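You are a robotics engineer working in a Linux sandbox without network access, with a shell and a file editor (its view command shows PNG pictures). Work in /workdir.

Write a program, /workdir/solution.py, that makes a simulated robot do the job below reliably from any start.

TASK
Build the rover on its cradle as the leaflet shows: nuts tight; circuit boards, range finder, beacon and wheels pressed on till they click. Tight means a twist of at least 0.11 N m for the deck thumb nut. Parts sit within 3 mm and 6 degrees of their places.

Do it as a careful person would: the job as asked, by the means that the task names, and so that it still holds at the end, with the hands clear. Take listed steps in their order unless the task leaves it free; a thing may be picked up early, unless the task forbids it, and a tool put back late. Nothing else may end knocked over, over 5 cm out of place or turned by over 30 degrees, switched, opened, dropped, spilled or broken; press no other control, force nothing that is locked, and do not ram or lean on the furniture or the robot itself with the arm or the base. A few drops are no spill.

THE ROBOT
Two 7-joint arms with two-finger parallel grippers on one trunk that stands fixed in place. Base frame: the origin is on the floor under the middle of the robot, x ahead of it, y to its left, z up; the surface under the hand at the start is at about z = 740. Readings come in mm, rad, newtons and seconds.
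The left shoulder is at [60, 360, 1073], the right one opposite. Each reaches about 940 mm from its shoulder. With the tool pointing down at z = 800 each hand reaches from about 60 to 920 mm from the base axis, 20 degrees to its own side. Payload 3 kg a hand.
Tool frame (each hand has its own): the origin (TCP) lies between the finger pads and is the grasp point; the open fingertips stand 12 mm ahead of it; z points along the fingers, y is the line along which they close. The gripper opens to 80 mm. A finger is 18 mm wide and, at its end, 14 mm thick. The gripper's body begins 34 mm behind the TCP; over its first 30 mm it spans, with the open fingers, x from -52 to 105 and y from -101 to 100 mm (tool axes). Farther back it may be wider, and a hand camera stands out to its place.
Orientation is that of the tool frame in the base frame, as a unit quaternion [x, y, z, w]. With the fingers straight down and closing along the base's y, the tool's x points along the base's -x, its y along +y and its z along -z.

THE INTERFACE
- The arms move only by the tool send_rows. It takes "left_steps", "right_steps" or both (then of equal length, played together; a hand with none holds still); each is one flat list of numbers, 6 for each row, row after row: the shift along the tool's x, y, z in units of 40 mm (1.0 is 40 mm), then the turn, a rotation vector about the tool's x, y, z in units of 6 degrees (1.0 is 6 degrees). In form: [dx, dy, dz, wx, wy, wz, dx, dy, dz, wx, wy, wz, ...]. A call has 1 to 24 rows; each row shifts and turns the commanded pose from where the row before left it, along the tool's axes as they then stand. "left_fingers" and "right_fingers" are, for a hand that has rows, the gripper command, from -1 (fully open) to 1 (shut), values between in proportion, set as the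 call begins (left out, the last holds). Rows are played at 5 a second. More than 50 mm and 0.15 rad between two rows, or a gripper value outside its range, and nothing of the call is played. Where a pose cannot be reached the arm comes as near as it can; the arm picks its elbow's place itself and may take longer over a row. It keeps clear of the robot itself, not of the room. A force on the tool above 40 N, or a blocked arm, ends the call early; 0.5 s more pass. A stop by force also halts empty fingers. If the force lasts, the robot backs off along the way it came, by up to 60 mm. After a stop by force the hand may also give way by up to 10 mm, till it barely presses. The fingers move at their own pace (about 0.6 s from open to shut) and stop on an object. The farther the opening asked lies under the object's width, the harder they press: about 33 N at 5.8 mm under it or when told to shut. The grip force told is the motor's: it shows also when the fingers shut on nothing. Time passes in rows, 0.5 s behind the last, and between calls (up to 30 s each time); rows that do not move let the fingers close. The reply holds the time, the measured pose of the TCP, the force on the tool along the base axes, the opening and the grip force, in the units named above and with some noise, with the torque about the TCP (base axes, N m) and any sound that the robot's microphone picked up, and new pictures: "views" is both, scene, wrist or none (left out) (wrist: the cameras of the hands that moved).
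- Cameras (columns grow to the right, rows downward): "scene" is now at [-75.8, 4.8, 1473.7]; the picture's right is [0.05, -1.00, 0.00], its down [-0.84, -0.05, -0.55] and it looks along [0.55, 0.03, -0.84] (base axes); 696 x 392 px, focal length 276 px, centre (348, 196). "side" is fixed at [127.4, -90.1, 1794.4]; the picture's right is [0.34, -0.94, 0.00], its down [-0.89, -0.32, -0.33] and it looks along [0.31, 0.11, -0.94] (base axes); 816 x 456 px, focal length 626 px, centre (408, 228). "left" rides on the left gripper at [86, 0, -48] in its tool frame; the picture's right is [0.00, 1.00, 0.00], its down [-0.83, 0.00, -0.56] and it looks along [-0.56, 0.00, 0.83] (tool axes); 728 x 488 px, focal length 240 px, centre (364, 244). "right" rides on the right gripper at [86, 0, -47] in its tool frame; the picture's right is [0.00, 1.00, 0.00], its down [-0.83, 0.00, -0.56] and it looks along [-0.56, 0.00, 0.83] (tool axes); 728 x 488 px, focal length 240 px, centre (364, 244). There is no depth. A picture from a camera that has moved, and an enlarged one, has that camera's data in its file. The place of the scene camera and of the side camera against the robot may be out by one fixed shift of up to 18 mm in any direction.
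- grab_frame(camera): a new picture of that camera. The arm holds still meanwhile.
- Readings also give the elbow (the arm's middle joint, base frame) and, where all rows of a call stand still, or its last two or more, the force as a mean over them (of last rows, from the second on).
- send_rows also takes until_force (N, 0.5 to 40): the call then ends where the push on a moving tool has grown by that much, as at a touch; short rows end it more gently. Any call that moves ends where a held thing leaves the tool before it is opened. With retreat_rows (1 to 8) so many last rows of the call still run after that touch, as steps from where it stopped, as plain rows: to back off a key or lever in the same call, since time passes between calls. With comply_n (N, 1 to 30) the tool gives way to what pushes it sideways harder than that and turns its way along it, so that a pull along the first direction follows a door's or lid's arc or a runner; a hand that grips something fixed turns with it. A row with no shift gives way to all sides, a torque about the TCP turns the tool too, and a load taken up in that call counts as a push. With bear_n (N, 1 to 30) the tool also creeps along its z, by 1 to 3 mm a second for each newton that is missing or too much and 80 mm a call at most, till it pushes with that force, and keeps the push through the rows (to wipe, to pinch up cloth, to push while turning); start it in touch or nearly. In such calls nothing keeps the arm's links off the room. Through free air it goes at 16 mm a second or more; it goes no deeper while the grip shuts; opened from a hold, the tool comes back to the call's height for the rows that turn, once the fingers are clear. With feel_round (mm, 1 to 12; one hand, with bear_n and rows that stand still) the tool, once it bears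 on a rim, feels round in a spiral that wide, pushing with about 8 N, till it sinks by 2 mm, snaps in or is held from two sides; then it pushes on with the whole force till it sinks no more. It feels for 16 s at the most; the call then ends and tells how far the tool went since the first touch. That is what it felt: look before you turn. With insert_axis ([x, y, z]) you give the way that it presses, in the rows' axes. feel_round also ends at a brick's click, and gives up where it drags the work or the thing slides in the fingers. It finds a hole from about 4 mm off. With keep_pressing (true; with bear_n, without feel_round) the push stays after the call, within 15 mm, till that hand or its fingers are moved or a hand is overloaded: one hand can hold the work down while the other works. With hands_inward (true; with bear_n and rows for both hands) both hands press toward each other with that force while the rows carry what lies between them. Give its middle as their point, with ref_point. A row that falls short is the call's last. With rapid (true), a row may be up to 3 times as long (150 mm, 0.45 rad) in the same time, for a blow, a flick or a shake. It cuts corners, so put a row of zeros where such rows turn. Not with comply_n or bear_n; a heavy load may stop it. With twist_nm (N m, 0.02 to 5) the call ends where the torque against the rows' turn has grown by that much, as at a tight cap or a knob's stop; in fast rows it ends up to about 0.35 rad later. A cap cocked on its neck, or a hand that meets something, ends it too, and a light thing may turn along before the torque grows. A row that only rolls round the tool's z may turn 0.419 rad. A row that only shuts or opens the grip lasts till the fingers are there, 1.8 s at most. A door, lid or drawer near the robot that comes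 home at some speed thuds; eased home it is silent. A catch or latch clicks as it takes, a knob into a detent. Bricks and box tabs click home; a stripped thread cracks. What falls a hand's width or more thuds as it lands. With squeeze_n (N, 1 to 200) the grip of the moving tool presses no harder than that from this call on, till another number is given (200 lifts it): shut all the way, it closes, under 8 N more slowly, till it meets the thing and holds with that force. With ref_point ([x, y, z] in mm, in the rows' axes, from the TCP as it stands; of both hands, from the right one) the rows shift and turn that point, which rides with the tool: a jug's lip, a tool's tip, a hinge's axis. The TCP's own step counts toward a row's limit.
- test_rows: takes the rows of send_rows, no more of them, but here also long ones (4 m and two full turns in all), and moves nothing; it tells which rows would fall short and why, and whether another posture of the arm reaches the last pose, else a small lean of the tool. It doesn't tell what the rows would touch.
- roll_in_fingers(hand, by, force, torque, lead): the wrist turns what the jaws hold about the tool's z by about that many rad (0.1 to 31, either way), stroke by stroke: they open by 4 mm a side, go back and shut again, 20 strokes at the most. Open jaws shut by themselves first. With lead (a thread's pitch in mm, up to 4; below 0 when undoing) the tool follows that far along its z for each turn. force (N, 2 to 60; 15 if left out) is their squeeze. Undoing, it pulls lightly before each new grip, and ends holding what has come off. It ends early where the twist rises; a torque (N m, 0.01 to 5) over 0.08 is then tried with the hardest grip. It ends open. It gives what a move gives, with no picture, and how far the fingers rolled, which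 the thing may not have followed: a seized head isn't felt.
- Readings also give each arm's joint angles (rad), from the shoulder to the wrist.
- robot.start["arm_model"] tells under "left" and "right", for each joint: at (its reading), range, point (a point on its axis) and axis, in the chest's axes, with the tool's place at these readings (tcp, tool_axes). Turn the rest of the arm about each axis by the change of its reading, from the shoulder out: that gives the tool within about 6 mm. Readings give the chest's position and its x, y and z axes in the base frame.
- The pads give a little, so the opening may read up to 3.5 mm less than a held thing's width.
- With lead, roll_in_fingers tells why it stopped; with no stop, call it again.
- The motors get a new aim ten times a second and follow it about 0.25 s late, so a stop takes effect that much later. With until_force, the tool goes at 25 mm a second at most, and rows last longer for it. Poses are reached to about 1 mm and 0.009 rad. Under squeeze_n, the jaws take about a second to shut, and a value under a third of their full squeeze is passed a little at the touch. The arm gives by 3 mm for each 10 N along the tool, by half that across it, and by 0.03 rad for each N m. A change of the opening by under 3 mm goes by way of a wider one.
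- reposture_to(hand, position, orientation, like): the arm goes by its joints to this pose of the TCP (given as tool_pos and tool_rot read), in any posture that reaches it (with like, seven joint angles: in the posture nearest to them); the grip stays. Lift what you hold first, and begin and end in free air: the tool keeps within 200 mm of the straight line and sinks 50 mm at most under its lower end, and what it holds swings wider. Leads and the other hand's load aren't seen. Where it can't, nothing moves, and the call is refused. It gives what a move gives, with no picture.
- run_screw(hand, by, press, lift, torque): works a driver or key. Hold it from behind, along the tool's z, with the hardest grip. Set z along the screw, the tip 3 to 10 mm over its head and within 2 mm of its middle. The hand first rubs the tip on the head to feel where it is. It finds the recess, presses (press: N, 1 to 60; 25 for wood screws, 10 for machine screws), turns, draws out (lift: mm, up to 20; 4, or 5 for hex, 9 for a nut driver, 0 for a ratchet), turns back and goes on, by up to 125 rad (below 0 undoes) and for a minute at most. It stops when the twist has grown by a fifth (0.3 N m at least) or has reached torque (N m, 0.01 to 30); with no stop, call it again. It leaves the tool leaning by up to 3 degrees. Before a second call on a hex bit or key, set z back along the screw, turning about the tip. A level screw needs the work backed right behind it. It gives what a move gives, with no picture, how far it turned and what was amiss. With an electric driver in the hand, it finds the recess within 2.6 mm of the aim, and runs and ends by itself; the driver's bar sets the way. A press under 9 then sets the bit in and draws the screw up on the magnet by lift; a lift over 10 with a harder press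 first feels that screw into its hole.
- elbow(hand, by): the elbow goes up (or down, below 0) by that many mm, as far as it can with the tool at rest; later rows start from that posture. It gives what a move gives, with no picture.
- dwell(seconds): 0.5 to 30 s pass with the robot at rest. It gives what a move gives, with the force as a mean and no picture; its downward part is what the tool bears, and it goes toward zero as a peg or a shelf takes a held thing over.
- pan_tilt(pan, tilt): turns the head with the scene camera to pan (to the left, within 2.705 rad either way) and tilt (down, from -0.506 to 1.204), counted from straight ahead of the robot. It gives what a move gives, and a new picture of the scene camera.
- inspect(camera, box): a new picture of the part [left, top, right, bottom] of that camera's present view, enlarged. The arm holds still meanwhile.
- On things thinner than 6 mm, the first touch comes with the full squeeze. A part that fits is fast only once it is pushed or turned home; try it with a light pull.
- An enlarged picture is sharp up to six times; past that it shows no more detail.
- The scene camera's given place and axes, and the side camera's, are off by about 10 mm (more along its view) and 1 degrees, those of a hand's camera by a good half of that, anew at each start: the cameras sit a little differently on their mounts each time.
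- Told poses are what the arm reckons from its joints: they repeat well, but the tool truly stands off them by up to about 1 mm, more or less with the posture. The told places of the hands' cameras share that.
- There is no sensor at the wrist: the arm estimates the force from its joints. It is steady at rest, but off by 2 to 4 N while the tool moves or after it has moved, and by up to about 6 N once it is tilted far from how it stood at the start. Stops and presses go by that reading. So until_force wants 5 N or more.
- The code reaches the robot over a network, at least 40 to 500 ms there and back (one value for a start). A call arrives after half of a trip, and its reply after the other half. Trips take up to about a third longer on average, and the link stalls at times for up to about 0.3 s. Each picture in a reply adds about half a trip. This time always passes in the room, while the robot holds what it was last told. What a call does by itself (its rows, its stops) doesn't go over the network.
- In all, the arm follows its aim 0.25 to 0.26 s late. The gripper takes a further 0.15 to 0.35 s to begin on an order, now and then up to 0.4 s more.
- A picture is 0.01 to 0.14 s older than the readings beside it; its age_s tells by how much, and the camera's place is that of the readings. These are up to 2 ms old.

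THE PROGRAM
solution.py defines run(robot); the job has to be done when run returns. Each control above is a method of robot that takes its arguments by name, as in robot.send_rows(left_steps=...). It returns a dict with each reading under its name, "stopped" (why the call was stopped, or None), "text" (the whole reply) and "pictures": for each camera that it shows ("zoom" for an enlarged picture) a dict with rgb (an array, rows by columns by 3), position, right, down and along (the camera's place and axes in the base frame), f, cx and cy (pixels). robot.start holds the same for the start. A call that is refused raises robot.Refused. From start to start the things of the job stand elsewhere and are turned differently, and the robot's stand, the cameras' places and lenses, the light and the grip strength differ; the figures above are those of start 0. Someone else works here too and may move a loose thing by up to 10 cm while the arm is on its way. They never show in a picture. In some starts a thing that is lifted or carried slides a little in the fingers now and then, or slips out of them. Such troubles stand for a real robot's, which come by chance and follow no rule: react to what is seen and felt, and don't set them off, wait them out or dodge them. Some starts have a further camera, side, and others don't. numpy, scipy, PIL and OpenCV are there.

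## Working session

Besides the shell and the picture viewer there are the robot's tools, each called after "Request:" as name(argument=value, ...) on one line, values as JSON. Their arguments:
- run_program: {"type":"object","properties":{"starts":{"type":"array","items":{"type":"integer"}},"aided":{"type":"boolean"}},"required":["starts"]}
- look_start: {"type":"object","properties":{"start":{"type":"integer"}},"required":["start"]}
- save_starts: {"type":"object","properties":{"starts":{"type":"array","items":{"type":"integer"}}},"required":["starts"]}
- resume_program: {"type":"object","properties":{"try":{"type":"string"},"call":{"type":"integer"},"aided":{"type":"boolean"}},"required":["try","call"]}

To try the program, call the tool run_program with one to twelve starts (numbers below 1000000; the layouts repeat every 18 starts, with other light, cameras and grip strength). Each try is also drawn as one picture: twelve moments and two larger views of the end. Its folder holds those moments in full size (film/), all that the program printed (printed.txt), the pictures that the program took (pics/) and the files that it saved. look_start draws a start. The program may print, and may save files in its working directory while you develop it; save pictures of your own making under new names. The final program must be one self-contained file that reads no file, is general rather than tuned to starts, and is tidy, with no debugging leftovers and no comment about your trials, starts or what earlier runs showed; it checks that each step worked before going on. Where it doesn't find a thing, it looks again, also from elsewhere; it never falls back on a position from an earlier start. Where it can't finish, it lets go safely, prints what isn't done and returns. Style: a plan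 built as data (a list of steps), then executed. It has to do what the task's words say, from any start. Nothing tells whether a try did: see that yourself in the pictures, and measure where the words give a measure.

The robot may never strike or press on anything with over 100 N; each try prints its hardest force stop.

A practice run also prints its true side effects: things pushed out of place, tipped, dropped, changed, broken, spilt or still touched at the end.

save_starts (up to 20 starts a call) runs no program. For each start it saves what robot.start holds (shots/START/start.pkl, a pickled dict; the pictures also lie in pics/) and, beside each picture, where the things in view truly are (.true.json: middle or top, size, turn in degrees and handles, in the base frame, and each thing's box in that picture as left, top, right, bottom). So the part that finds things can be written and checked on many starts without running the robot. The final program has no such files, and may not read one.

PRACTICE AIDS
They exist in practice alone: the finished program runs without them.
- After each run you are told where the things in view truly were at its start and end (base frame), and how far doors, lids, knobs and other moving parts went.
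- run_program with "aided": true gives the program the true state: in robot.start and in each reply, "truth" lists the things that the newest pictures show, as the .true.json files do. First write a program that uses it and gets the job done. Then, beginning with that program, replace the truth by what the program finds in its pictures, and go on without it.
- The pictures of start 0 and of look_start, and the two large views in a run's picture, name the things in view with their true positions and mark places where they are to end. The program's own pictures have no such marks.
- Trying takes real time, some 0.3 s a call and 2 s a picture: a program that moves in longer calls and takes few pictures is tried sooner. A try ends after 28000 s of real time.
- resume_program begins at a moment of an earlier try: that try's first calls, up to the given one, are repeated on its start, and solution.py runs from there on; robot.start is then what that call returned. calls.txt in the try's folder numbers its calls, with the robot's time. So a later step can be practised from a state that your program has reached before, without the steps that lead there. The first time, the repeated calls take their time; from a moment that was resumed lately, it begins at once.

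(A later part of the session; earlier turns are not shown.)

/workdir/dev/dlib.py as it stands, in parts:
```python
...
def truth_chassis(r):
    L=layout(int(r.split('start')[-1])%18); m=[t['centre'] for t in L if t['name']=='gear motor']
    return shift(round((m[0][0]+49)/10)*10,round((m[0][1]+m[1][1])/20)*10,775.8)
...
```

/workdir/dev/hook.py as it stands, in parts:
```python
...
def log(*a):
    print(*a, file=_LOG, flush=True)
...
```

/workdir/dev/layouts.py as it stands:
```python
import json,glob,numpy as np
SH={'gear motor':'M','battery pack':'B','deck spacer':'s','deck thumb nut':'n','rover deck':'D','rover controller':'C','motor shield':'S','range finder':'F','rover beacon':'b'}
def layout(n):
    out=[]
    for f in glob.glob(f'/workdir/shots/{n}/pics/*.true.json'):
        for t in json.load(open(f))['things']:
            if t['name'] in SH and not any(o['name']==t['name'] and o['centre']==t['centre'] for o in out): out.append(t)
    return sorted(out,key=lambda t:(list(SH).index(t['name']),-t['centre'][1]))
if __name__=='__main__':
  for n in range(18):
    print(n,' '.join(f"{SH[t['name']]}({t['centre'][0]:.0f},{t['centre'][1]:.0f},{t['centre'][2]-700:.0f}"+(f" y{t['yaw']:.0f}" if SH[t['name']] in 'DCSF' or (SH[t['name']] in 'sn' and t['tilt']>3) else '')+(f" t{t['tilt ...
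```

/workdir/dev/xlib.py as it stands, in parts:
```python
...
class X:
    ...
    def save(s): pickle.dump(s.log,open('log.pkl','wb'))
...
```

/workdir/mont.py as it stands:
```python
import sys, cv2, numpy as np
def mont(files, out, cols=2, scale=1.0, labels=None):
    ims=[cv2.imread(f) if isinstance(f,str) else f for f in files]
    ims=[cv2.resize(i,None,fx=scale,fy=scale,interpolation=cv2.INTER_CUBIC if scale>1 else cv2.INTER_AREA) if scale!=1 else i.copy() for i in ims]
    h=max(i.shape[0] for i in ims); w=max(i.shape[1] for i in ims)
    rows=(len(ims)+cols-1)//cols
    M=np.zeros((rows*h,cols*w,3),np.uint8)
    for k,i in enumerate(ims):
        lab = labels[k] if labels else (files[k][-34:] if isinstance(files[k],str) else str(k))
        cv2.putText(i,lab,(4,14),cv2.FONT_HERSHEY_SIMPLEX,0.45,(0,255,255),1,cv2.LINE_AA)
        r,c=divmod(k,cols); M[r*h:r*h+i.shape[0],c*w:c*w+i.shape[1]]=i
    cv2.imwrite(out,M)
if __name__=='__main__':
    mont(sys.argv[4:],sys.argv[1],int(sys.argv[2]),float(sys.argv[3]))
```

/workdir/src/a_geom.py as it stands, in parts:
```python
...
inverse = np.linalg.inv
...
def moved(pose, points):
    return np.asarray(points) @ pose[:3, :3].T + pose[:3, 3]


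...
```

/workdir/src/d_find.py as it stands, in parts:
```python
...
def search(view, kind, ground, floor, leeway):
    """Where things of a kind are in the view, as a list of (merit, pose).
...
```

View /workdir/v/ov.png

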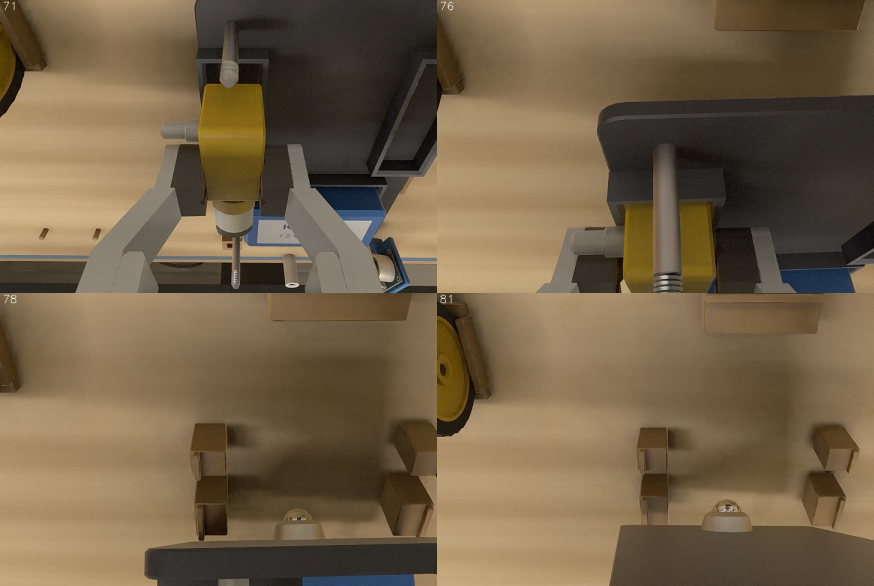

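```bash
cd /workdir; grep -n "^===\|TROUBLE\|beacon\|thud" runs/019_start146/log.txt | cut -c1-200 | head -70; ls runs/019_start146/ runs/019_start146/film
```

```text
17:   spot beacon v[15, 16] | 0.43 [ 433.47 -243.23  748.58] [-0.9  0.5  1.5]
21:=== battery after call 25 real 189s cpu 22s
65:=== left motor after call 46 real 313s cpu 27s
109:=== right motor after call 66 real 396s cpu 32s
152:=== rear left spacer after call 86 real 483s cpu 35s
200:=== rear right spacer after call 107 real 560s cpu 40s
245:=== front left spacer after call 127 real 639s cpu 47s
291:=== front right spacer after call 148 real 706s cpu 50s
337:=== deck after call 170 real 800s cpu 53s
379:=== rear left nut after call 190 real 843s cpu 57s
415:#208 355s send_r r 7 {'until_force': 8} -> [705.2, -111.5, 819.5] F[0.5, -0.3, 1.1] T[-0.07, 0.21, 0.09] w18.9 g43.5 heard: thud STOP<row 6 (right hand): the force on the tool changed by as much a
417:#209 372s send_r r 5 {'bear_n': 8, 'insert_axis': [0.0, -0.0, 1.0], 'feel_round': 3} -> [704.6, -110.5, 818.9] F[-4.5, -3.0, 10.3] T[-0.33, 0.29, 0.12] w18.9 g43.0 the right tool went since the fi
435:=== rear right nut after call 219 real 1245s cpu 61s
488:=== front left nut after call 246 real 1740s cpu 64s
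540:=== front right nut after call 273 real 2249s cpu 68s
597:=== controller after call 304 real 3028s cpu 71s
635:=== shield after call 323 real 3097s cpu 75s
671:=== beacon after call 340 real 3168s cpu 79s
672:   plan right beacon direct=True c=0.6 w=22 take [ 433.47 -243.23  768.76] [180.    0.  -43.5] leave [ 696.19 -154.27  822.81] [-180.    -0.1  -45.3] q=[ 0.31  0.69 -0.    1.73 -0.    0.72 -2.04] 
675:   spot beacon v[343]
676:   spot beacon v[344]
677:   !! TROUBLE the part is not where it was
691:   spot beacon v[349, 350]
706:   spot beacon v[364, 365]
721:   spot beacon v[378, 379]
736:   spot beacon v[392, 393]
740:   !! TROUBLE the part is not to be found
752:   spot beacon v[406, 407]
767:   spot beacon v[420, 421]
782:   spot beacon v[434, 435]
786:   !! TROUBLE the part is not to be found
798:   spot beacon v[448, 449]
813:   spot beacon v[462, 463]
828:   spot beacon v[476, 477]
843:   spot beacon v[490, 491]
847:   !! TROUBLE the part is not to be found
859:   spot beacon v[504, 505]
874:   spot beacon v[518, 519]
889:   spot beacon v[532, 533]
893:   !! TROUBLE the part is not to be found
905:   spot beacon v[546, 547]
920:   spot beacon v[560, 561]
935:   spot beacon v[574, 575]
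939:   !! TROUBLE the part is not to be found
951:   spot beacon v[588, 589]
966:   spot beacon v[602, 603]
981:   spot beacon v[616, 617]
996:   spot beacon v[630, 631]
1000:   !! TROUBLE the part is not to be found
1012:   spot beacon v[644, 645]
1027:   spot beacon v[658, 659]
1042:   spot beacon v[672, 673]
1046:   !! TROUBLE the part is not to be found
1058:   spot beacon v[686, 687]
1073:   spot beacon v[700, 701]
1088:   spot beacon v[714, 715]
1092:   !! TROUBLE the part is not to be found
1104:   spot beacon v[728, 729]
1119:   spot beacon v[742, 743]
1134:   spot beacon v[756, 757]
1149:   spot beacon v[770, 771]
1153:   !! TROUBLE the part is not to be found
1165:   spot beacon v[784, 785]
1180:   spot beacon v[798, 799]
1195:   spot beacon v[812, 813]
1199:   !! TROUBLE the part is not to be found
1211:   spot beacon v[826, 827]
1226:   spot beacon v[840, 841]
1241:   spot beacon v[854, 855]
1245:   !! TROUBLE the part is not to be found
runs/019_start146/:
calls.txt
film
film.png
log.txt
my
pics
printed.txt
solution.py
state_107.pkl
state_127.pkl
state_148.pkl
state_170.pkl
state_190.pkl
state_219.pkl
state_246.pkl
state_25.pkl
state_273.pkl
state_304.pkl
state_323.pkl
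state_340.pkl
state_46.pkl
state_66.pkl
state_86.pkl

runs/019_start146/film:
00_0s.png
01_69s.png
02_124s.png
03_197s.png
04_306s.png
05_563s.png
06_993s.png
07_1328s.png
08_1667s.png
09_2056s.png
10_2541s.png
11_2998s.png
```

```bash
cd /workdir; python - <<'E'
import glob,re,collections
# grip force after opening calls, rover NO counts
g=[]
for f in sorted(glob.glob('runs/01[3-9]_*/log.txt')):
    L=open(f).read().split('\n')
    no=0
    for i,l in enumerate(L):
        m=re.search(r"_fingers': (-?[\d.]+)\} .* w([\d.]+) g([\d.]+)",l)
        if m and float(m[1])<0.99 and float(m[3])>0.45: print(f,l[:170])
        if 'rover v' in l and ' NO ' in l: no+=1
    if no: print('   ',f,'rover NO',no)
E
```

```text
runs/014_start5/log.txt #116 188s send_r r 1 {'right_fingers': 0.55} -> [396.2, -415.1, 875.7] F[0.2, -0.2, 1.4] T[0.12, -0.06, -0.07] w23.5 g1.7
runs/015_start104/log.txt #85 186s send_r r 1 {'right_fingers': 0.4} -> [716.4, -110.7, 794.2] F[1.1, 2.2, 2.3] T[-0.26, 0.06, 0.1] w25.6 g6.4
    runs/016_start112/log.txt rover NO 6
    runs/016_start113/log.txt rover NO 4
    runs/016_start115/log.txt rover NO 4
    runs/016_start116/log.txt rover NO 4
    runs/017_start112/log.txt rover NO 4
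    runs/017_start113/log.txt rover NO 4
    runs/017_start114/log.txt rover NO 1
    runs/017_start117/log.txt rover NO 4
    runs/018_start121/log.txt rover NO 8
    runs/018_start129/log.txt rover NO 4
    runs/018_start133/log.txt rover NO 4
    runs/018_start134/log.txt rover NO 4
    runs/019_start145/log.txt rover NO 2
    runs/019_start146/log.txt rover NO 8
runs/019_start147/log.txt #74 134s send_r l 1 {'left_fingers': 0.4} -> [714.2, 40.5, 794.2] F[0.6, -0.7, -2.1] T[0.25, 0.15, 0.07] w25.5 g12.6
    runs/019_start147/log.txt rover NO 5
    runs/019_start151/log.txt rover NO 4
    runs/019_start152/log.txt rover NO 4
    runs/019_start154/log.txt rover NO 4
runs/019_start161/log.txt #83 116s send_r r 1 {'right_fingers': 0.4} -> [665.4, -190.3, 793.7] F[-2.9, 0.4, 0.9] T[0.15, -0.11, -0.09] w25.6 g4.6
```

```bash
cd /workdir; sed -n 337,420p runs/019_start146/log.txt | grep -v "miss\|refit\|rover v" | cut -c1-220; sed -n 8,20p runs/019_start146/log.txt | cut -c1-250; python - <<'E'
from PIL import Image
ims=[Image.open(f'/workdir/runs/019_start146/film/{n}.png') for n in ('03_197s','04_306s','05_563s','06_993s')]
w,h=ims[0].size
print(w,h)
o=Image.new('RGB',(2*w,2*h))
for i,m in enumerate(ims): o.paste(m,((i%2)*w,(i//2)*h))
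o.save('/workdir/v/f.png')
E
```

```text
=== deck after call 170 real 800s cpu 53s
   plan left deck direct=True c=0.4 w=48 take [639.26 111.94 772.64] [180.    0.   90.2] leave [ 628.69 -151.54  811.48] [-179.8   -0.2   89.6] q=[ 0.73  1.03 -0.    1.13 -0.    0.98 -0.84] 0.1s
#171 296s repost l   -> [639.2, 112.3, 883.0] F[-1.0, -0.9, -0.7] T[0.06, -0.02, -0.07] w16.9 g0.0
#172 297s send_r l 1 {'left_fingers': -0.38} -> [639.1, 111.9, 883.2] F[-1.3, -0.9, -0.7] T[0.04, -0.05, 0.01] w55.0 g0.0
   spot deck v[173] | 0.56 [639.88 112.19 755.84] [0.1 0.  0.2]
   plan left deck direct=True c=0.2 w=48 take [639.88 112.23 772.51] [-180.     0.    90.2] leave [ 628.69 -151.54  811.48] [-179.8   -0.2   89.6] q=[ 0.73  1.03 -0.    1.13 -0.    0.98 -0.84] 0.1s
#174 300s send_r l 3  -> [640.4, 112.2, 811.8] F[-2.0, -0.9, -0.4] T[-0.08, -0.16, 0.04] w55.0 g0.1
#176 302s send_r l 1  -> [640.2, 112.0, 795.1] F[-2.0, -0.1, 0.4] T[-0.16, -0.21, -0.01] w55.0 g0.1
#177 304s send_r l 1 {'until_force': 8} -> [639.9, 112.3, 772.6] F[-1.1, 0.1, 1.1] T[-0.18, 0.01, 0.03] w55.0 g0.1
#178 306s send_r l 1 {'left_fingers': 1.0} -> [639.8, 112.4, 772.5] F[-1.0, -0.6, 0.2] T[-0.14, -0.03, -0.03] w47.3 g43.2
#179 307s send_r l 3  -> [639.5, 112.7, 832.5] F[-0.9, 0.8, -2.3] T[-0.18, -0.05, -0.19] w47.3 g42.8
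#180 309s repost l   -> [639.5, 113.1, 882.0] F[-1.2, 0.0, -0.2] T[-0.05, -0.11, -0.1] w47.3 g42.7
#181 311s repost l   -> [628.9, -151.7, 870.0] F[-1.3, 0.5, -2.2] T[-0.1, 0.12, -0.08] w47.3 g43.0
#182 312s send_r l 1  -> [628.8, -151.5, 860.6] F[-1.3, 0.0, -1.7] T[-0.17, -0.01, 0.03] w47.3 g43.2
#184 315s send_r l 2  -> [629.3, -150.5, 829.3] F[-1.6, 0.3, 0.5] T[-0.04, 0.0, 0.01] w47.3 g42.9
#186 317s send_r l 1  -> [629.7, -149.3, 826.6] F[-0.7, -0.5, 0.7] T[0.0, 0.06, -0.12] w47.3 g43.2
#187 320s send_r l 9 {'until_force': 8} -> [630.0, -150.4, 814.0] F[-1.8, -0.8, 1.5] T[0.12, -0.25, 0.1] w47.3 g42.2 STOP<row 9 (left hand): the force on the tool changed by as much as was asked>
   short 0.43 off [ 0.29 -0.19 -0.  ] [-0.2 -0.  -0.1]
#188 322s send_r l 1 {'left_fingers': -0.32} -> [630.0, -150.4, 813.9] F[-1.4, -1.7, 0.6] T[0.19, -0.17, 0.08] w53.3 g0.2
#189 323s send_r l 2  -> [629.8, -150.7, 858.4] F[-1.4, -0.7, -0.2] T[0.03, -0.11, -0.11] w53.3 g0.1
   SEATED [-0.57 -0.37  0.11] [ 0.2  0.  -0.1]
=== rear left nut after call 190 real 843s cpu 57s
   plan right nut direct=True c=0.4 w=19 take [403.18 -98.05 753.74] [180.    0.  -25.3] leave [ 704.92 -110.34  814.98] [-180.     0.1  -44.9] q=[ 0.37  0.77  0.    1.61  0.    0.76 -1.99] 0.3s
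   plan right nut direct=True c=0.4 w=19 take [ 589.61 -400.86  761.74] [180.    0.  -82.4] leave [ 704.92 -110.34  814.98] [-180.     0.1  -59.9] q=[ 0.37  0.77  0.    1.61  0.    0.76 -1.73] 0.2s
   plan right nut direct=True c=0.4 w=19 take [ 535.67 -397.58  761.74] [-180.     0.   -88.2] leave [ 704.92 -110.34  814.98] [-180.     0.1  -59.9] q=[ 0.37  0.77  0.    1.61  0.    0.76 -1.73] 0.2s
   plan right nut direct=True c=0.6 w=19 take [ 433.48 -424.52  764.64] [-180.     0.   -92.9] leave [ 704.92 -110.34  814.98] [-180.     0.1  -59.9] q=[ 0.37  0.77  0.    1.61  0.    0.76 -1.73] 0.2s
#191 329s repost l   -> [400.0, 399.9, 1179.8] F[-0.4, -0.5, 0.0] T[0.07, -0.04, -0.18] w53.3 g0.0
#192 332s repost r   -> [403.5, -98.4, 863.7] F[1.6, 0.9, 0.2] T[-0.05, 0.49, -0.01] w16.9 g0.0
#193 334s send_r r 1 {'right_fingers': 0.35} -> [403.2, -98.4, 863.4] F[1.6, 0.6, 0.2] T[-0.1, 0.43, 0.03] w25.9 g0.1
   spot nut v[194]
   plan right nut direct=True c=0.1 w=19 take [404.25 -97.92 753.74] [180.    0.  -20.8] leave [ 704.92 -110.34  814.98] [-180.     0.1  -44.9] q=[ 0.37  0.77  0.    1.61  0.    0.76 -1.99] 0.2s
#195 336s send_r r 3  -> [404.0, -97.0, 793.6] F[0.8, -0.2, 0.4] T[0.2, 0.04, 0.02] w25.9 g0.1
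#197 338s send_r r 1  -> [404.6, -98.3, 776.0] F[1.7, 0.6, 1.6] T[0.09, 0.38, 0.02] w25.9 g0.0
#198 340s send_r r 1 {'until_force': 8} -> [403.9, -97.8, 753.2] F[0.9, -0.8, 0.2] T[0.1, 0.18, 0.07] w25.9 g0.1
#199 341s send_r r 1 {'right_fingers': 1.0} -> [403.8, -97.8, 753.2] F[1.1, -0.1, 1.5] T[0.04, 0.2, 0.06] w18.9 g43.0
#200 343s send_r r 3  -> [404.1, -98.0, 814.1] F[1.0, 1.5, -0.2] T[-0.26, 0.17, 0.02] w18.9 g43.2
#201 344s repost r   -> [404.4, -98.4, 863.9] F[0.8, 0.6, 1.1] T[-0.03, 0.09, 0.05] w18.9 g42.8
#202 347s repost r   -> [705.8, -110.5, 870.8] F[-0.2, -0.7, 0.1] T[0.17, 0.1, 0.01] w19.0 g43.1
#203 348s send_r r 1  -> [704.1, -109.3, 860.7] F[0.3, -1.0, -1.0] T[-0.09, 0.29, -0.1] w19.0 g42.7
#205 350s send_r r 2  -> [705.0, -110.6, 827.8] F[0.5, 1.0, -1.8] T[-0.02, 0.27, 0.02] w19.0 g42.3
#207 353s send_r r 1  -> [704.8, -110.6, 825.3] F[0.4, 0.6, -1.9] T[-0.05, 0.15, 0.08] w19.0 g43.1
#208 355s send_r r 7 {'until_force': 8} -> [705.2, -111.5, 819.5] F[0.5, -0.3, 1.1] T[-0.07, 0.21, 0.09] w18.9 g43.5 heard: thud STOP<row 6 (right hand): the force on the tool changed by as much as was asked> KEY heard
#209 372s send_r r 5 {'bear_n': 8, 'insert_axis': [0.0, -0.0, 1.0], 'feel_round': 3} -> [704.6, -110.5, 818.9] F[-4.5, -3.0, 10.3] T[-0.33, 0.29, 0.12] w18.9 g43.0 the right tool went since the first touch: [-0.6, 0.9, -
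   short 3.93 off [-0.58  0.2  -0.  ] [-0.4  0.2 -0.7]
#210 392s roll_i r  {'by': 6.5, 'force': 20, 'torque': 0.17, 'lead': 0.8} -> [706.1, -112.4, 819.6] F[-0.9, 0.0, -0.8] T[-0.07, -0.07, -0.15] w31.1 g0.2 fingers rolled: 6.493 strokes: 3 KEY fingers rolled KEY strokes
#211 393s send_r r 1 {'until_force': 8} -> [705.5, -110.7, 819.7] F[-0.2, -0.3, -0.4] T[0.04, -0.13, -0.05] w31.1 g0.1
#19 28s repost l   -> [400.1, 400.2, 1180.2] F[-0.7, -1.1, -0.7] T[0.13, -0.08, -0.02] w79.9 g0.1
#20 31s repost r   -> [604.2, -432.8, 1066.5] F[0.6, -0.4, -1.3] T[0.19, 0.08, -0.18] w79.9 g0.1
   rover v[14, 21] s=0.50 d=[-3.96 -6.08  5.75] [0.  0.  0.3] at [ 631.84 -149.9   776.09] [ 0.   0.  -0.1]
   spot deck v[15, 16] | 0.55 [639.26 111.94 756.04] [0.3 0.2 0.2]
   spot wheel v[15, 16] | 0.46 [ 691.73 -300.51  780.52] [116.4 -89.3 -26.6] | 0.44 [690.49   0.08 778.66] [ -90.2  -84.6 -179.7]
   spot shield v[15, 16] | 0.50 [ 649.63 -504.77  741.49] [ -8.8   0.7 169. ]
   spot battery v[15, 16] | 0.65 [ 755.76 -468.23  747.11] [  -8.6   -4.4 -123.1]
   spot controller v[15, 16] | 0.46 [ 486.78 -561.4   738.23] [ -1.    0.7 -49.4]
   spot motor v[15, 16] | 0.53 [581.24  -1.7  759.53] [-1.5 -0.3  0.4] | 0.52 [ 582.65 -298.09  759.11] [-178.8    0.3   -0.1]
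   spot beacon v[15, 16] | 0.43 [ 433.47 -243.23  748.58] [-0.9  0.5  1.5]
   spot finder v[15, 16] | 0.42 [492.39 103.35 755.63] [-37.5  89.7 -93. ]
   spot nut v[15, 16] | 0.50 [403.18 -98.05 740.23] [  0.1   1.3 -10.3] | 0.49 [ 535.67 -397.58  748.19] [-0.4 -1.7  1.8] | 0.49 [ 433.48 -424.52  749.64] [ 1.  -2.3 -2.9] | 0.47 [ 589.61 -400.86  748.25] [-1.  -0.5 -7.4]
   spot spacer v[15, 16] | 0.54 [683.04 235.49 751.08] [ 0.3 -0.   1.3] | 0.47 [ 407.99 -178.68  751.09] [-0.9  0.2  4.1] | 0.44 [399.42  -2.51 751.13] [  0.1  -0.4 -10.5] | 0.33 [ 553.37 -261.26  759.15] [-9.5 -0.5 -3.1]
640 400
```

View /workdir/v/f.png

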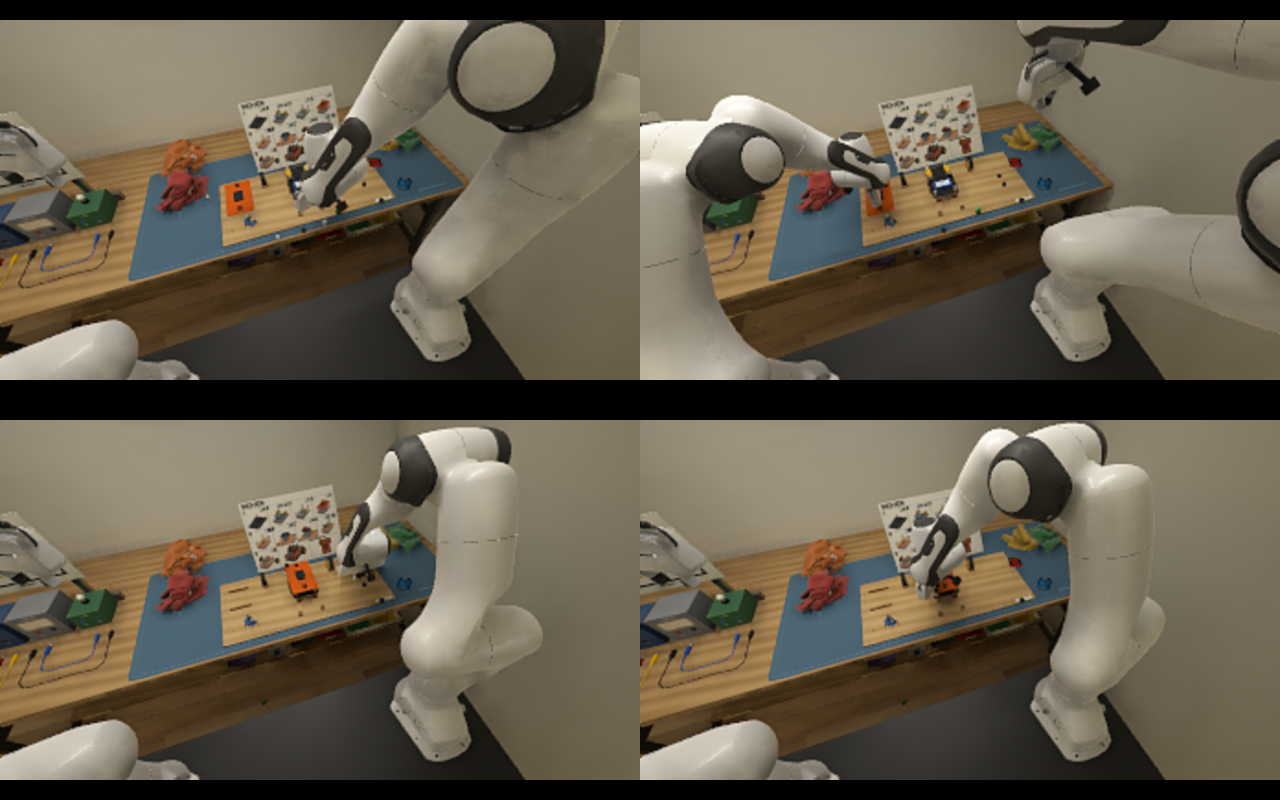

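```bash
cd /workdir; ls runs/019_start146/my | tr '\n' ' ' | cut -c1-900; python dev/ov.py 019_start146 22 23 194 196 204 206 -r -s 0.6; cat runs/019_start146/calls.txt | sed -n 205,210p | cut -c1-400
```

```text
0003.fit 0003.pkl 0003.png 0005.fit 0005.pkl 0005.png 0008.fit 0008.pkl 0008.png 0010.fit 0010.pkl 0010.png 0011.fit 0011.pkl 0011.png 0012.fit 0012.pkl 0012.png 0014.fit 0014.pkl 0014.png 0015.fit 0015.pkl 0015.png 0016.fit 0016.pkl 0016.png 0017.fit 0017.pkl 0017.png 0018.fit 0018.pkl 0018.png 0021.fit 0021.pkl 0021.png 0022.fit 0022.pkl 0022.png 0023.fit 0023.pkl 0023.png 0024.fit 0024.pkl 0024.png 0025.fit 0025.pkl 0025.png 0028.fit 0028.pkl 0028.png 0030.fit 0030.pkl 0030.png 0038.fit 0038.pkl 0038.png 0040.fit 0040.pkl 0040.png 0045.fit 0045.pkl 0045.png 0049.fit 0049.pkl 0049.png 0051.fit 0051.pkl 0051.png 0058.fit 0058.pkl 0058.png 0060.fit 0060.pkl 0060.png 0065.fit 0065.pkl 0065.png 0069.fit 0069.pkl 0069.png 0071.fit 0071.pkl 0071.png 0078.fit 0078.pkl 0078.png 0080.fit 0080.pkl 0080.png 0085.fit 0085.pkl 0085.png 0089.fit 0089.pkl 0089.png 0091.fit 0091.pkl 0091.png 0098.fit 
205 350.4 s send_rows
206 350.8 s inspect
207 352.9 s send_rows
208 355.0 s send_rows
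209 372.5 s send_rows
210 392.1 s roll_in_fingers
```

View /workdir/v/ov.png

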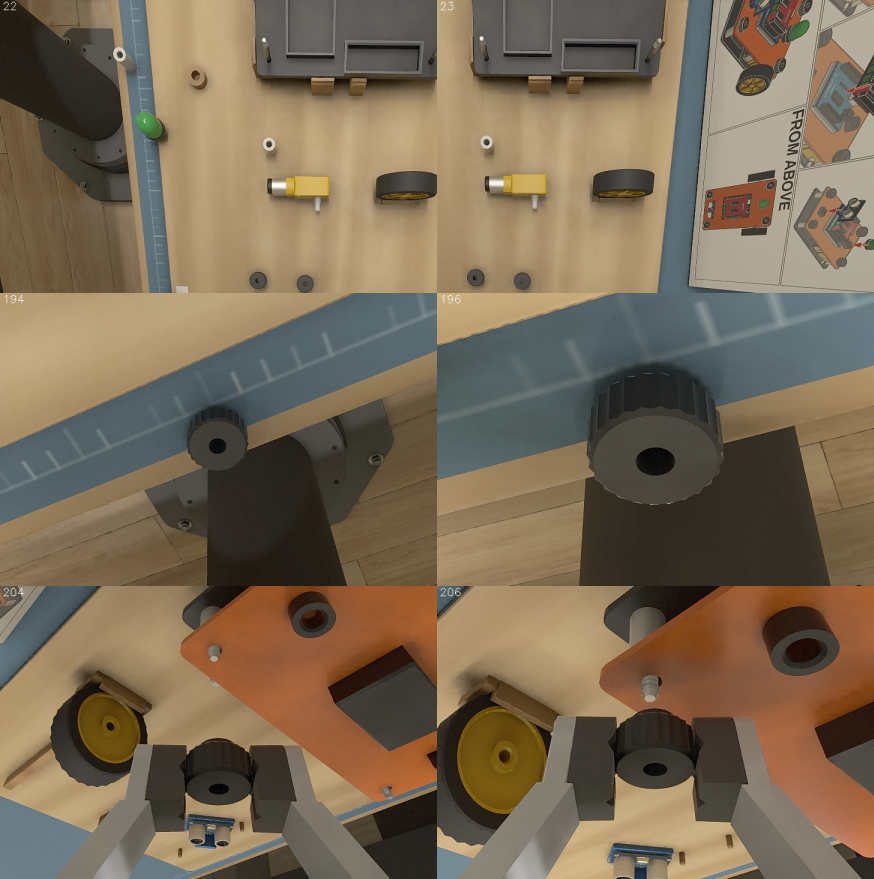

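```bash
cd /workdir; cat dev/dlib.py | head -60; ls shots | sort -n | tr '\n' ' '; python - <<'E'
import glob,json
for s in range(18):
    for f in glob.glob(f'/workdir/shots/{s}/pics/*scene*.true.json'):
        t=json.load(open(f))
        t=t if isinstance(t,list) else t.get('things',t)
        print(s,[ (x['name'],x.get('middle') or x.get('top')) for x in t if 'beacon' in x['name'] or 'chassis' in x['name']])
E
```

```text
import os,sys,pickle,glob,json,time
os.environ['OMP_NUM_THREADS']='1'; os.environ['OPENBLAS_NUM_THREADS']='1'
sys.path.insert(0,'/workdir')
from mont import mont
for f in sorted(glob.glob('/workdir/src/[a-z]_*.py')): exec(compile(open(f).read(),f,'exec'))
np.set_printoptions(precision=2,suppress=True,linewidth=200)
def told(d): 
    return frame(d['position'],Rotation.from_matrix(np.array([d['right'],d['down'],d['along']]).T).as_matrix())
def loadpic(path):
    d=pickle.load(open(path+'.pkl','rb')); d['rgb']=cv2.imread(path+'.png')[...,::-1].copy(); return d
def draw(view,items,img=None,up=1,gain=1.0):
    img=(view.rgb[...,::-1].astype(np.float32)*gain).clip(0,255).astype(np.uint8) if img is None else img
    if up!=1: img=cv2.resize(img,None,fx=up,fy=up,interpolation=cv2.INTER_CUBIC)
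    img=np.ascontiguousarray(img)
    for shape,pose in items:
        e=Edges(view,shape,pose,1)
        if not e.count: continue
        w=e.match(np.zeros((1,6)),.2)[1][0]
        for p,k in zip(view.project(e.points),w):
            q=(p+.5)*up-.5
            img[int(round(q[1])),int(round(q[0]))]=(0,255,0) if k>.4 else (255,0,255)
    return img

def pstr(T): return f"{T[:3,3]} {Rotation.from_matrix(T[:3,:3]).as_euler('xyz',degrees=True)}"
def loadview(path,mount=MOUNT,**k):
    d=loadpic(path); v=View(d,d['tool'],mount,d['opening'],**k); v.name=path; return v
RUNS=sorted(glob.glob('/workdir/runs/008_*'),key=lambda p:int(p.split('start')[-1]))
exec(open('/workdir/dev/layouts.py').read().split("if __name__")[0])
def truth_chassis(r):
    L=layout(int(r.split('start')[-1])%18); m=[t['centre'] for t in L if t['name']=='gear motor']
    return shift(round((m[0][0]+49)/10)*10,round((m[0][1]+m[1][1])/20)*10,775.8)
def mounts(): return pickle.load(open('/workdir/dev/mounts.pkl','rb'))
GROUND=np.dstack([lattice(np.arange(-225,200,5.),np.arange(-600,600,5.)),np.full((240,85),-32.)]).reshape(-1,3)
def colourmap(v):
    cols=np.array([(90,150,200),(130,110,80),(0,0,0),(0,230,255),(0,120,255),(0,0,220),(0,200,0),(255,60,0),(255,255,255),(170,170,170)],np.float32)
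    t=v.table[:,:10]; c=cols[t.argmax(1)]; w=t.max(1,keepdims=True).clip(0,.7)/.7
    return (c*w+(1-w)*np.array([255,0,255])).astype(np.uint8)[v.codes]
def rundir(r): return sorted(glob.glob(f'/workdir/runs/{r}*'))[-1]
KK=dict(KINDS,chassis=FRAME)
def load_scene(d):
    s=Scene(d['bench']); s.leaflet=d['leaflet']
    s.rover={n:Thing(KK[k],p) for n,(k,p) in d['rover'].items()}; s.loose=[Thing(KK[k],p) for k,p in d['loose']]
    return s
def myview(r,n):
    p=f'{rundir(r)}/my/{int(n):04d}'; d=loadpic(p); v=View(d,d['tool'],d['mount'],d['opening']); v.n=n; v.d=d
    v.drawn=pickle.load(open(p+'.fit','rb')) if os.path.exists(p+'.fit') else {}
    if d['scene']:
        v.scene=sc=load_scene(d['scene']); c=v.at_height(v.size/2,sc.bench[2,3]+BOARD_TOP); w=v.pixel_size(c)*v.size[0]
        v.light=v.sort_colours(sc.ground(w/60,c,w),d['light'])
    return v
class _R: pass
def builder_at(run,n):
    d=pickle.load(open(f'{rundir(run)}/state_{n}.pkl','rb')); rb=_R(); rb.start=d['start']; b=Builder(rb); b.scene=load_scene(d['scene'])
    for a,(m,l) in zip(b.arms,d['arms']): a.mount,a.light=m,l
    return b
0 1 2 3 4 5 6 7 8 9 10 11 12 13 14 15 16 17 0 [('rover beacon', None)]
1 [('rover beacon', None)]
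2 [('rover beacon', None)]
3 [('rover beacon', None)]
4 [('rover beacon', None)]
5 [('rover beacon', None)]
6 [('rover beacon', None)]
7 [('rover beacon', None)]
8 [('rover beacon', None)]
9 [('rover beacon', None)]
10 [('rover beacon', None)]
11 [('rover beacon', None)]
12 [('rover beacon', None)]
13 [('rover beacon', None)]
14 [('rover beacon', None)]
15 [('rover beacon', None)]
16 [('rover beacon', None)]
17 [('rover beacon', None)]
```

```bash
cd /workdir; cat > dev/t.py <<'E'
exec(open('/workdir/dev/dlib.py').read())
for s in range(18):
    L=layout(s); C=truth_chassis(f'start{s}')
    print(s,C[:2,3],[ (np.array(t['centre'])-C[:3,3]).round(1) for t in L if 'beacon' in t['name']], [{k:v for k,v in t.items() if k not in('name','centre','box')} for t in L if 'beacon' in t['name']])
P=np.array([[433.,-243,770]])
for f in sorted(glob.glob('runs/019_start146/my/*.pkl')):
    n=int(f[-8:-4])
    if n>346: break
    d=pickle.load(open(f,'rb'))
    cam=d['tool']@d['mount']; l=moved(inverse(cam),P)[0]
    if l[2]>0:
        u=d['cx']+d['f']*l[0]/l[2]; v=d['cy']+d['f']*l[1]/l[2]
        im=cv2.imread(f[:-4]+'.png')
        if 0<u<im.shape[1] and 0<v<im.shape[0]: print(n,round(u),round(v),round(l[2]))
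E
python dev/t.py; ls -d runs/*_start{2,20,38,56,110,128,146} 2>/dev/null
```

```text
0 [480.   0.] [array([-85. ,  97. , -10.8])] [{'size': [22.0, 22.0, 35.0], 'yaw': -116.0, 'tilt': 0, 'foot_top_z': [748.0, 783.0]}]
1 [680. -50.] [array([-127. ,  260. ,  -10.8])] [{'size': [22.0, 22.0, 35.0], 'yaw': 86.0, 'tilt': 0, 'foot_top_z': [748.0, 783.0]}]
2 [ 630. -150.] [array([-198. ,  -94. ,  -10.8])] [{'size': [22.0, 22.0, 35.0], 'yaw': 0.0, 'tilt': 0, 'foot_top_z': [748.0, 783.0]}]
3 [680.   0.] [array([-181. , -168. ,  -10.8])] [{'size': [22.0, 22.0, 35.0], 'yaw': 28.0, 'tilt': 0, 'foot_top_z': [748.0, 783.0]}]
4 [ 530. -150.] [array([-183. ,  196. ,  -10.8])] [{'size': [22.0, 22.0, 35.0], 'yaw': 98.0, 'tilt': 0, 'foot_top_z': [748.0, 783.0]}]
5 [ 580. -150.] [array([  77. , -189. ,  -10.8])] [{'size': [22.0, 22.0, 35.0], 'yaw': -41.0, 'tilt': 0, 'foot_top_z': [748.0, 783.0]}]
6 [580. -50.] [array([-152. ,  188. ,  -10.8])] [{'size': [22.0, 22.0, 35.0], 'yaw': -20.0, 'tilt': 0, 'foot_top_z': [748.0, 783.0]}]
7 [630.   0.] [array([-183. ,  -93. ,  -10.8])] [{'size': [22.0, 22.0, 35.0], 'yaw': 6.0, 'tilt': 0, 'foot_top_z': [748.0, 783.0]}]
8 [580. -50.] [array([-187. ,  244. ,  -10.8])] [{'size': [22.0, 22.0, 35.0], 'yaw': 123.0, 'tilt': 0, 'foot_top_z': [748.0, 783.0]}]
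9 [580. -50.] [array([-109. ,  142. ,  -10.8])] [{'size': [22.0, 22.0, 35.0], 'yaw': 96.0, 'tilt': 0, 'foot_top_z': [748.0, 783.0]}]
10 [630.   0.] [array([-101. , -112. ,  -10.8])] [{'size': [22.0, 22.0, 35.0], 'yaw': -21.0, 'tilt': 0, 'foot_top_z': [748.0, 783.0]}]
11 [480.   0.] [array([-159. ,  124. ,  -10.8])] [{'size': [22.0, 22.0, 35.0], 'yaw': 10.0, 'tilt': 0, 'foot_top_z': [748.0, 783.0]}]
12 [530. -50.] [array([-107. , -211. ,  -10.8])] [{'size': [22.0, 22.0, 35.0], 'yaw': 37.0, 'tilt': 0, 'foot_top_z': [748.0, 783.0]}]
13 [530.   0.] [array([-63. , 240. , -10.8])] [{'size': [22.0, 22.0, 35.0], 'yaw': -167.0, 'tilt': 0, 'foot_top_z': [748.0, 783.0]}]
14 [ 680. -150.] [array([ 77. ,  96. , -10.8])] [{'size': [22.0, 22.0, 35.0], 'yaw': -121.0, 'tilt': 0, 'foot_top_z': [748.0, 783.0]}]
15 [580.   0.] [array([ -81. , -206. ,  -10.8])] [{'size': [22.0, 22.0, 35.0], 'yaw': 52.0, 'tilt': 0, 'foot_top_z': [748.0, 783.0]}]
16 [580. -50.] [array([-130. ,  107. ,  -10.8])] [{'size': [22.0, 22.0, 35.0], 'yaw': 0.0, 'tilt': 0, 'foot_top_z': [748.0, 783.0]}]
17 [ 630. -150.] [array([ 22. , 108. , -10.8])] [{'size': [22.0, 22.0, 35.0], 'yaw': 130.0, 'tilt': 0, 'foot_top_z': [748.0, 783.0]}]
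11 137 271 601
12 432 197 483
22 248 209 332
38 531 365 241
40 578 442 210
58 564 396 280
60 613 462 257
161 257 298 243
163 231 361 211
183 140 316 219
185 105 350 191
190 29 370 217
334 481 325 289
336 508 362 263
343 364 257 180
344 364 248 180
runs/005_start2
runs/008_start2
runs/015_start110
runs/019_start146
```

```bash
cd /workdir; python dev/ov.py 019_start146 38 163 183 185 190 334 -r -s 0.6
```

```text
(no output)
```

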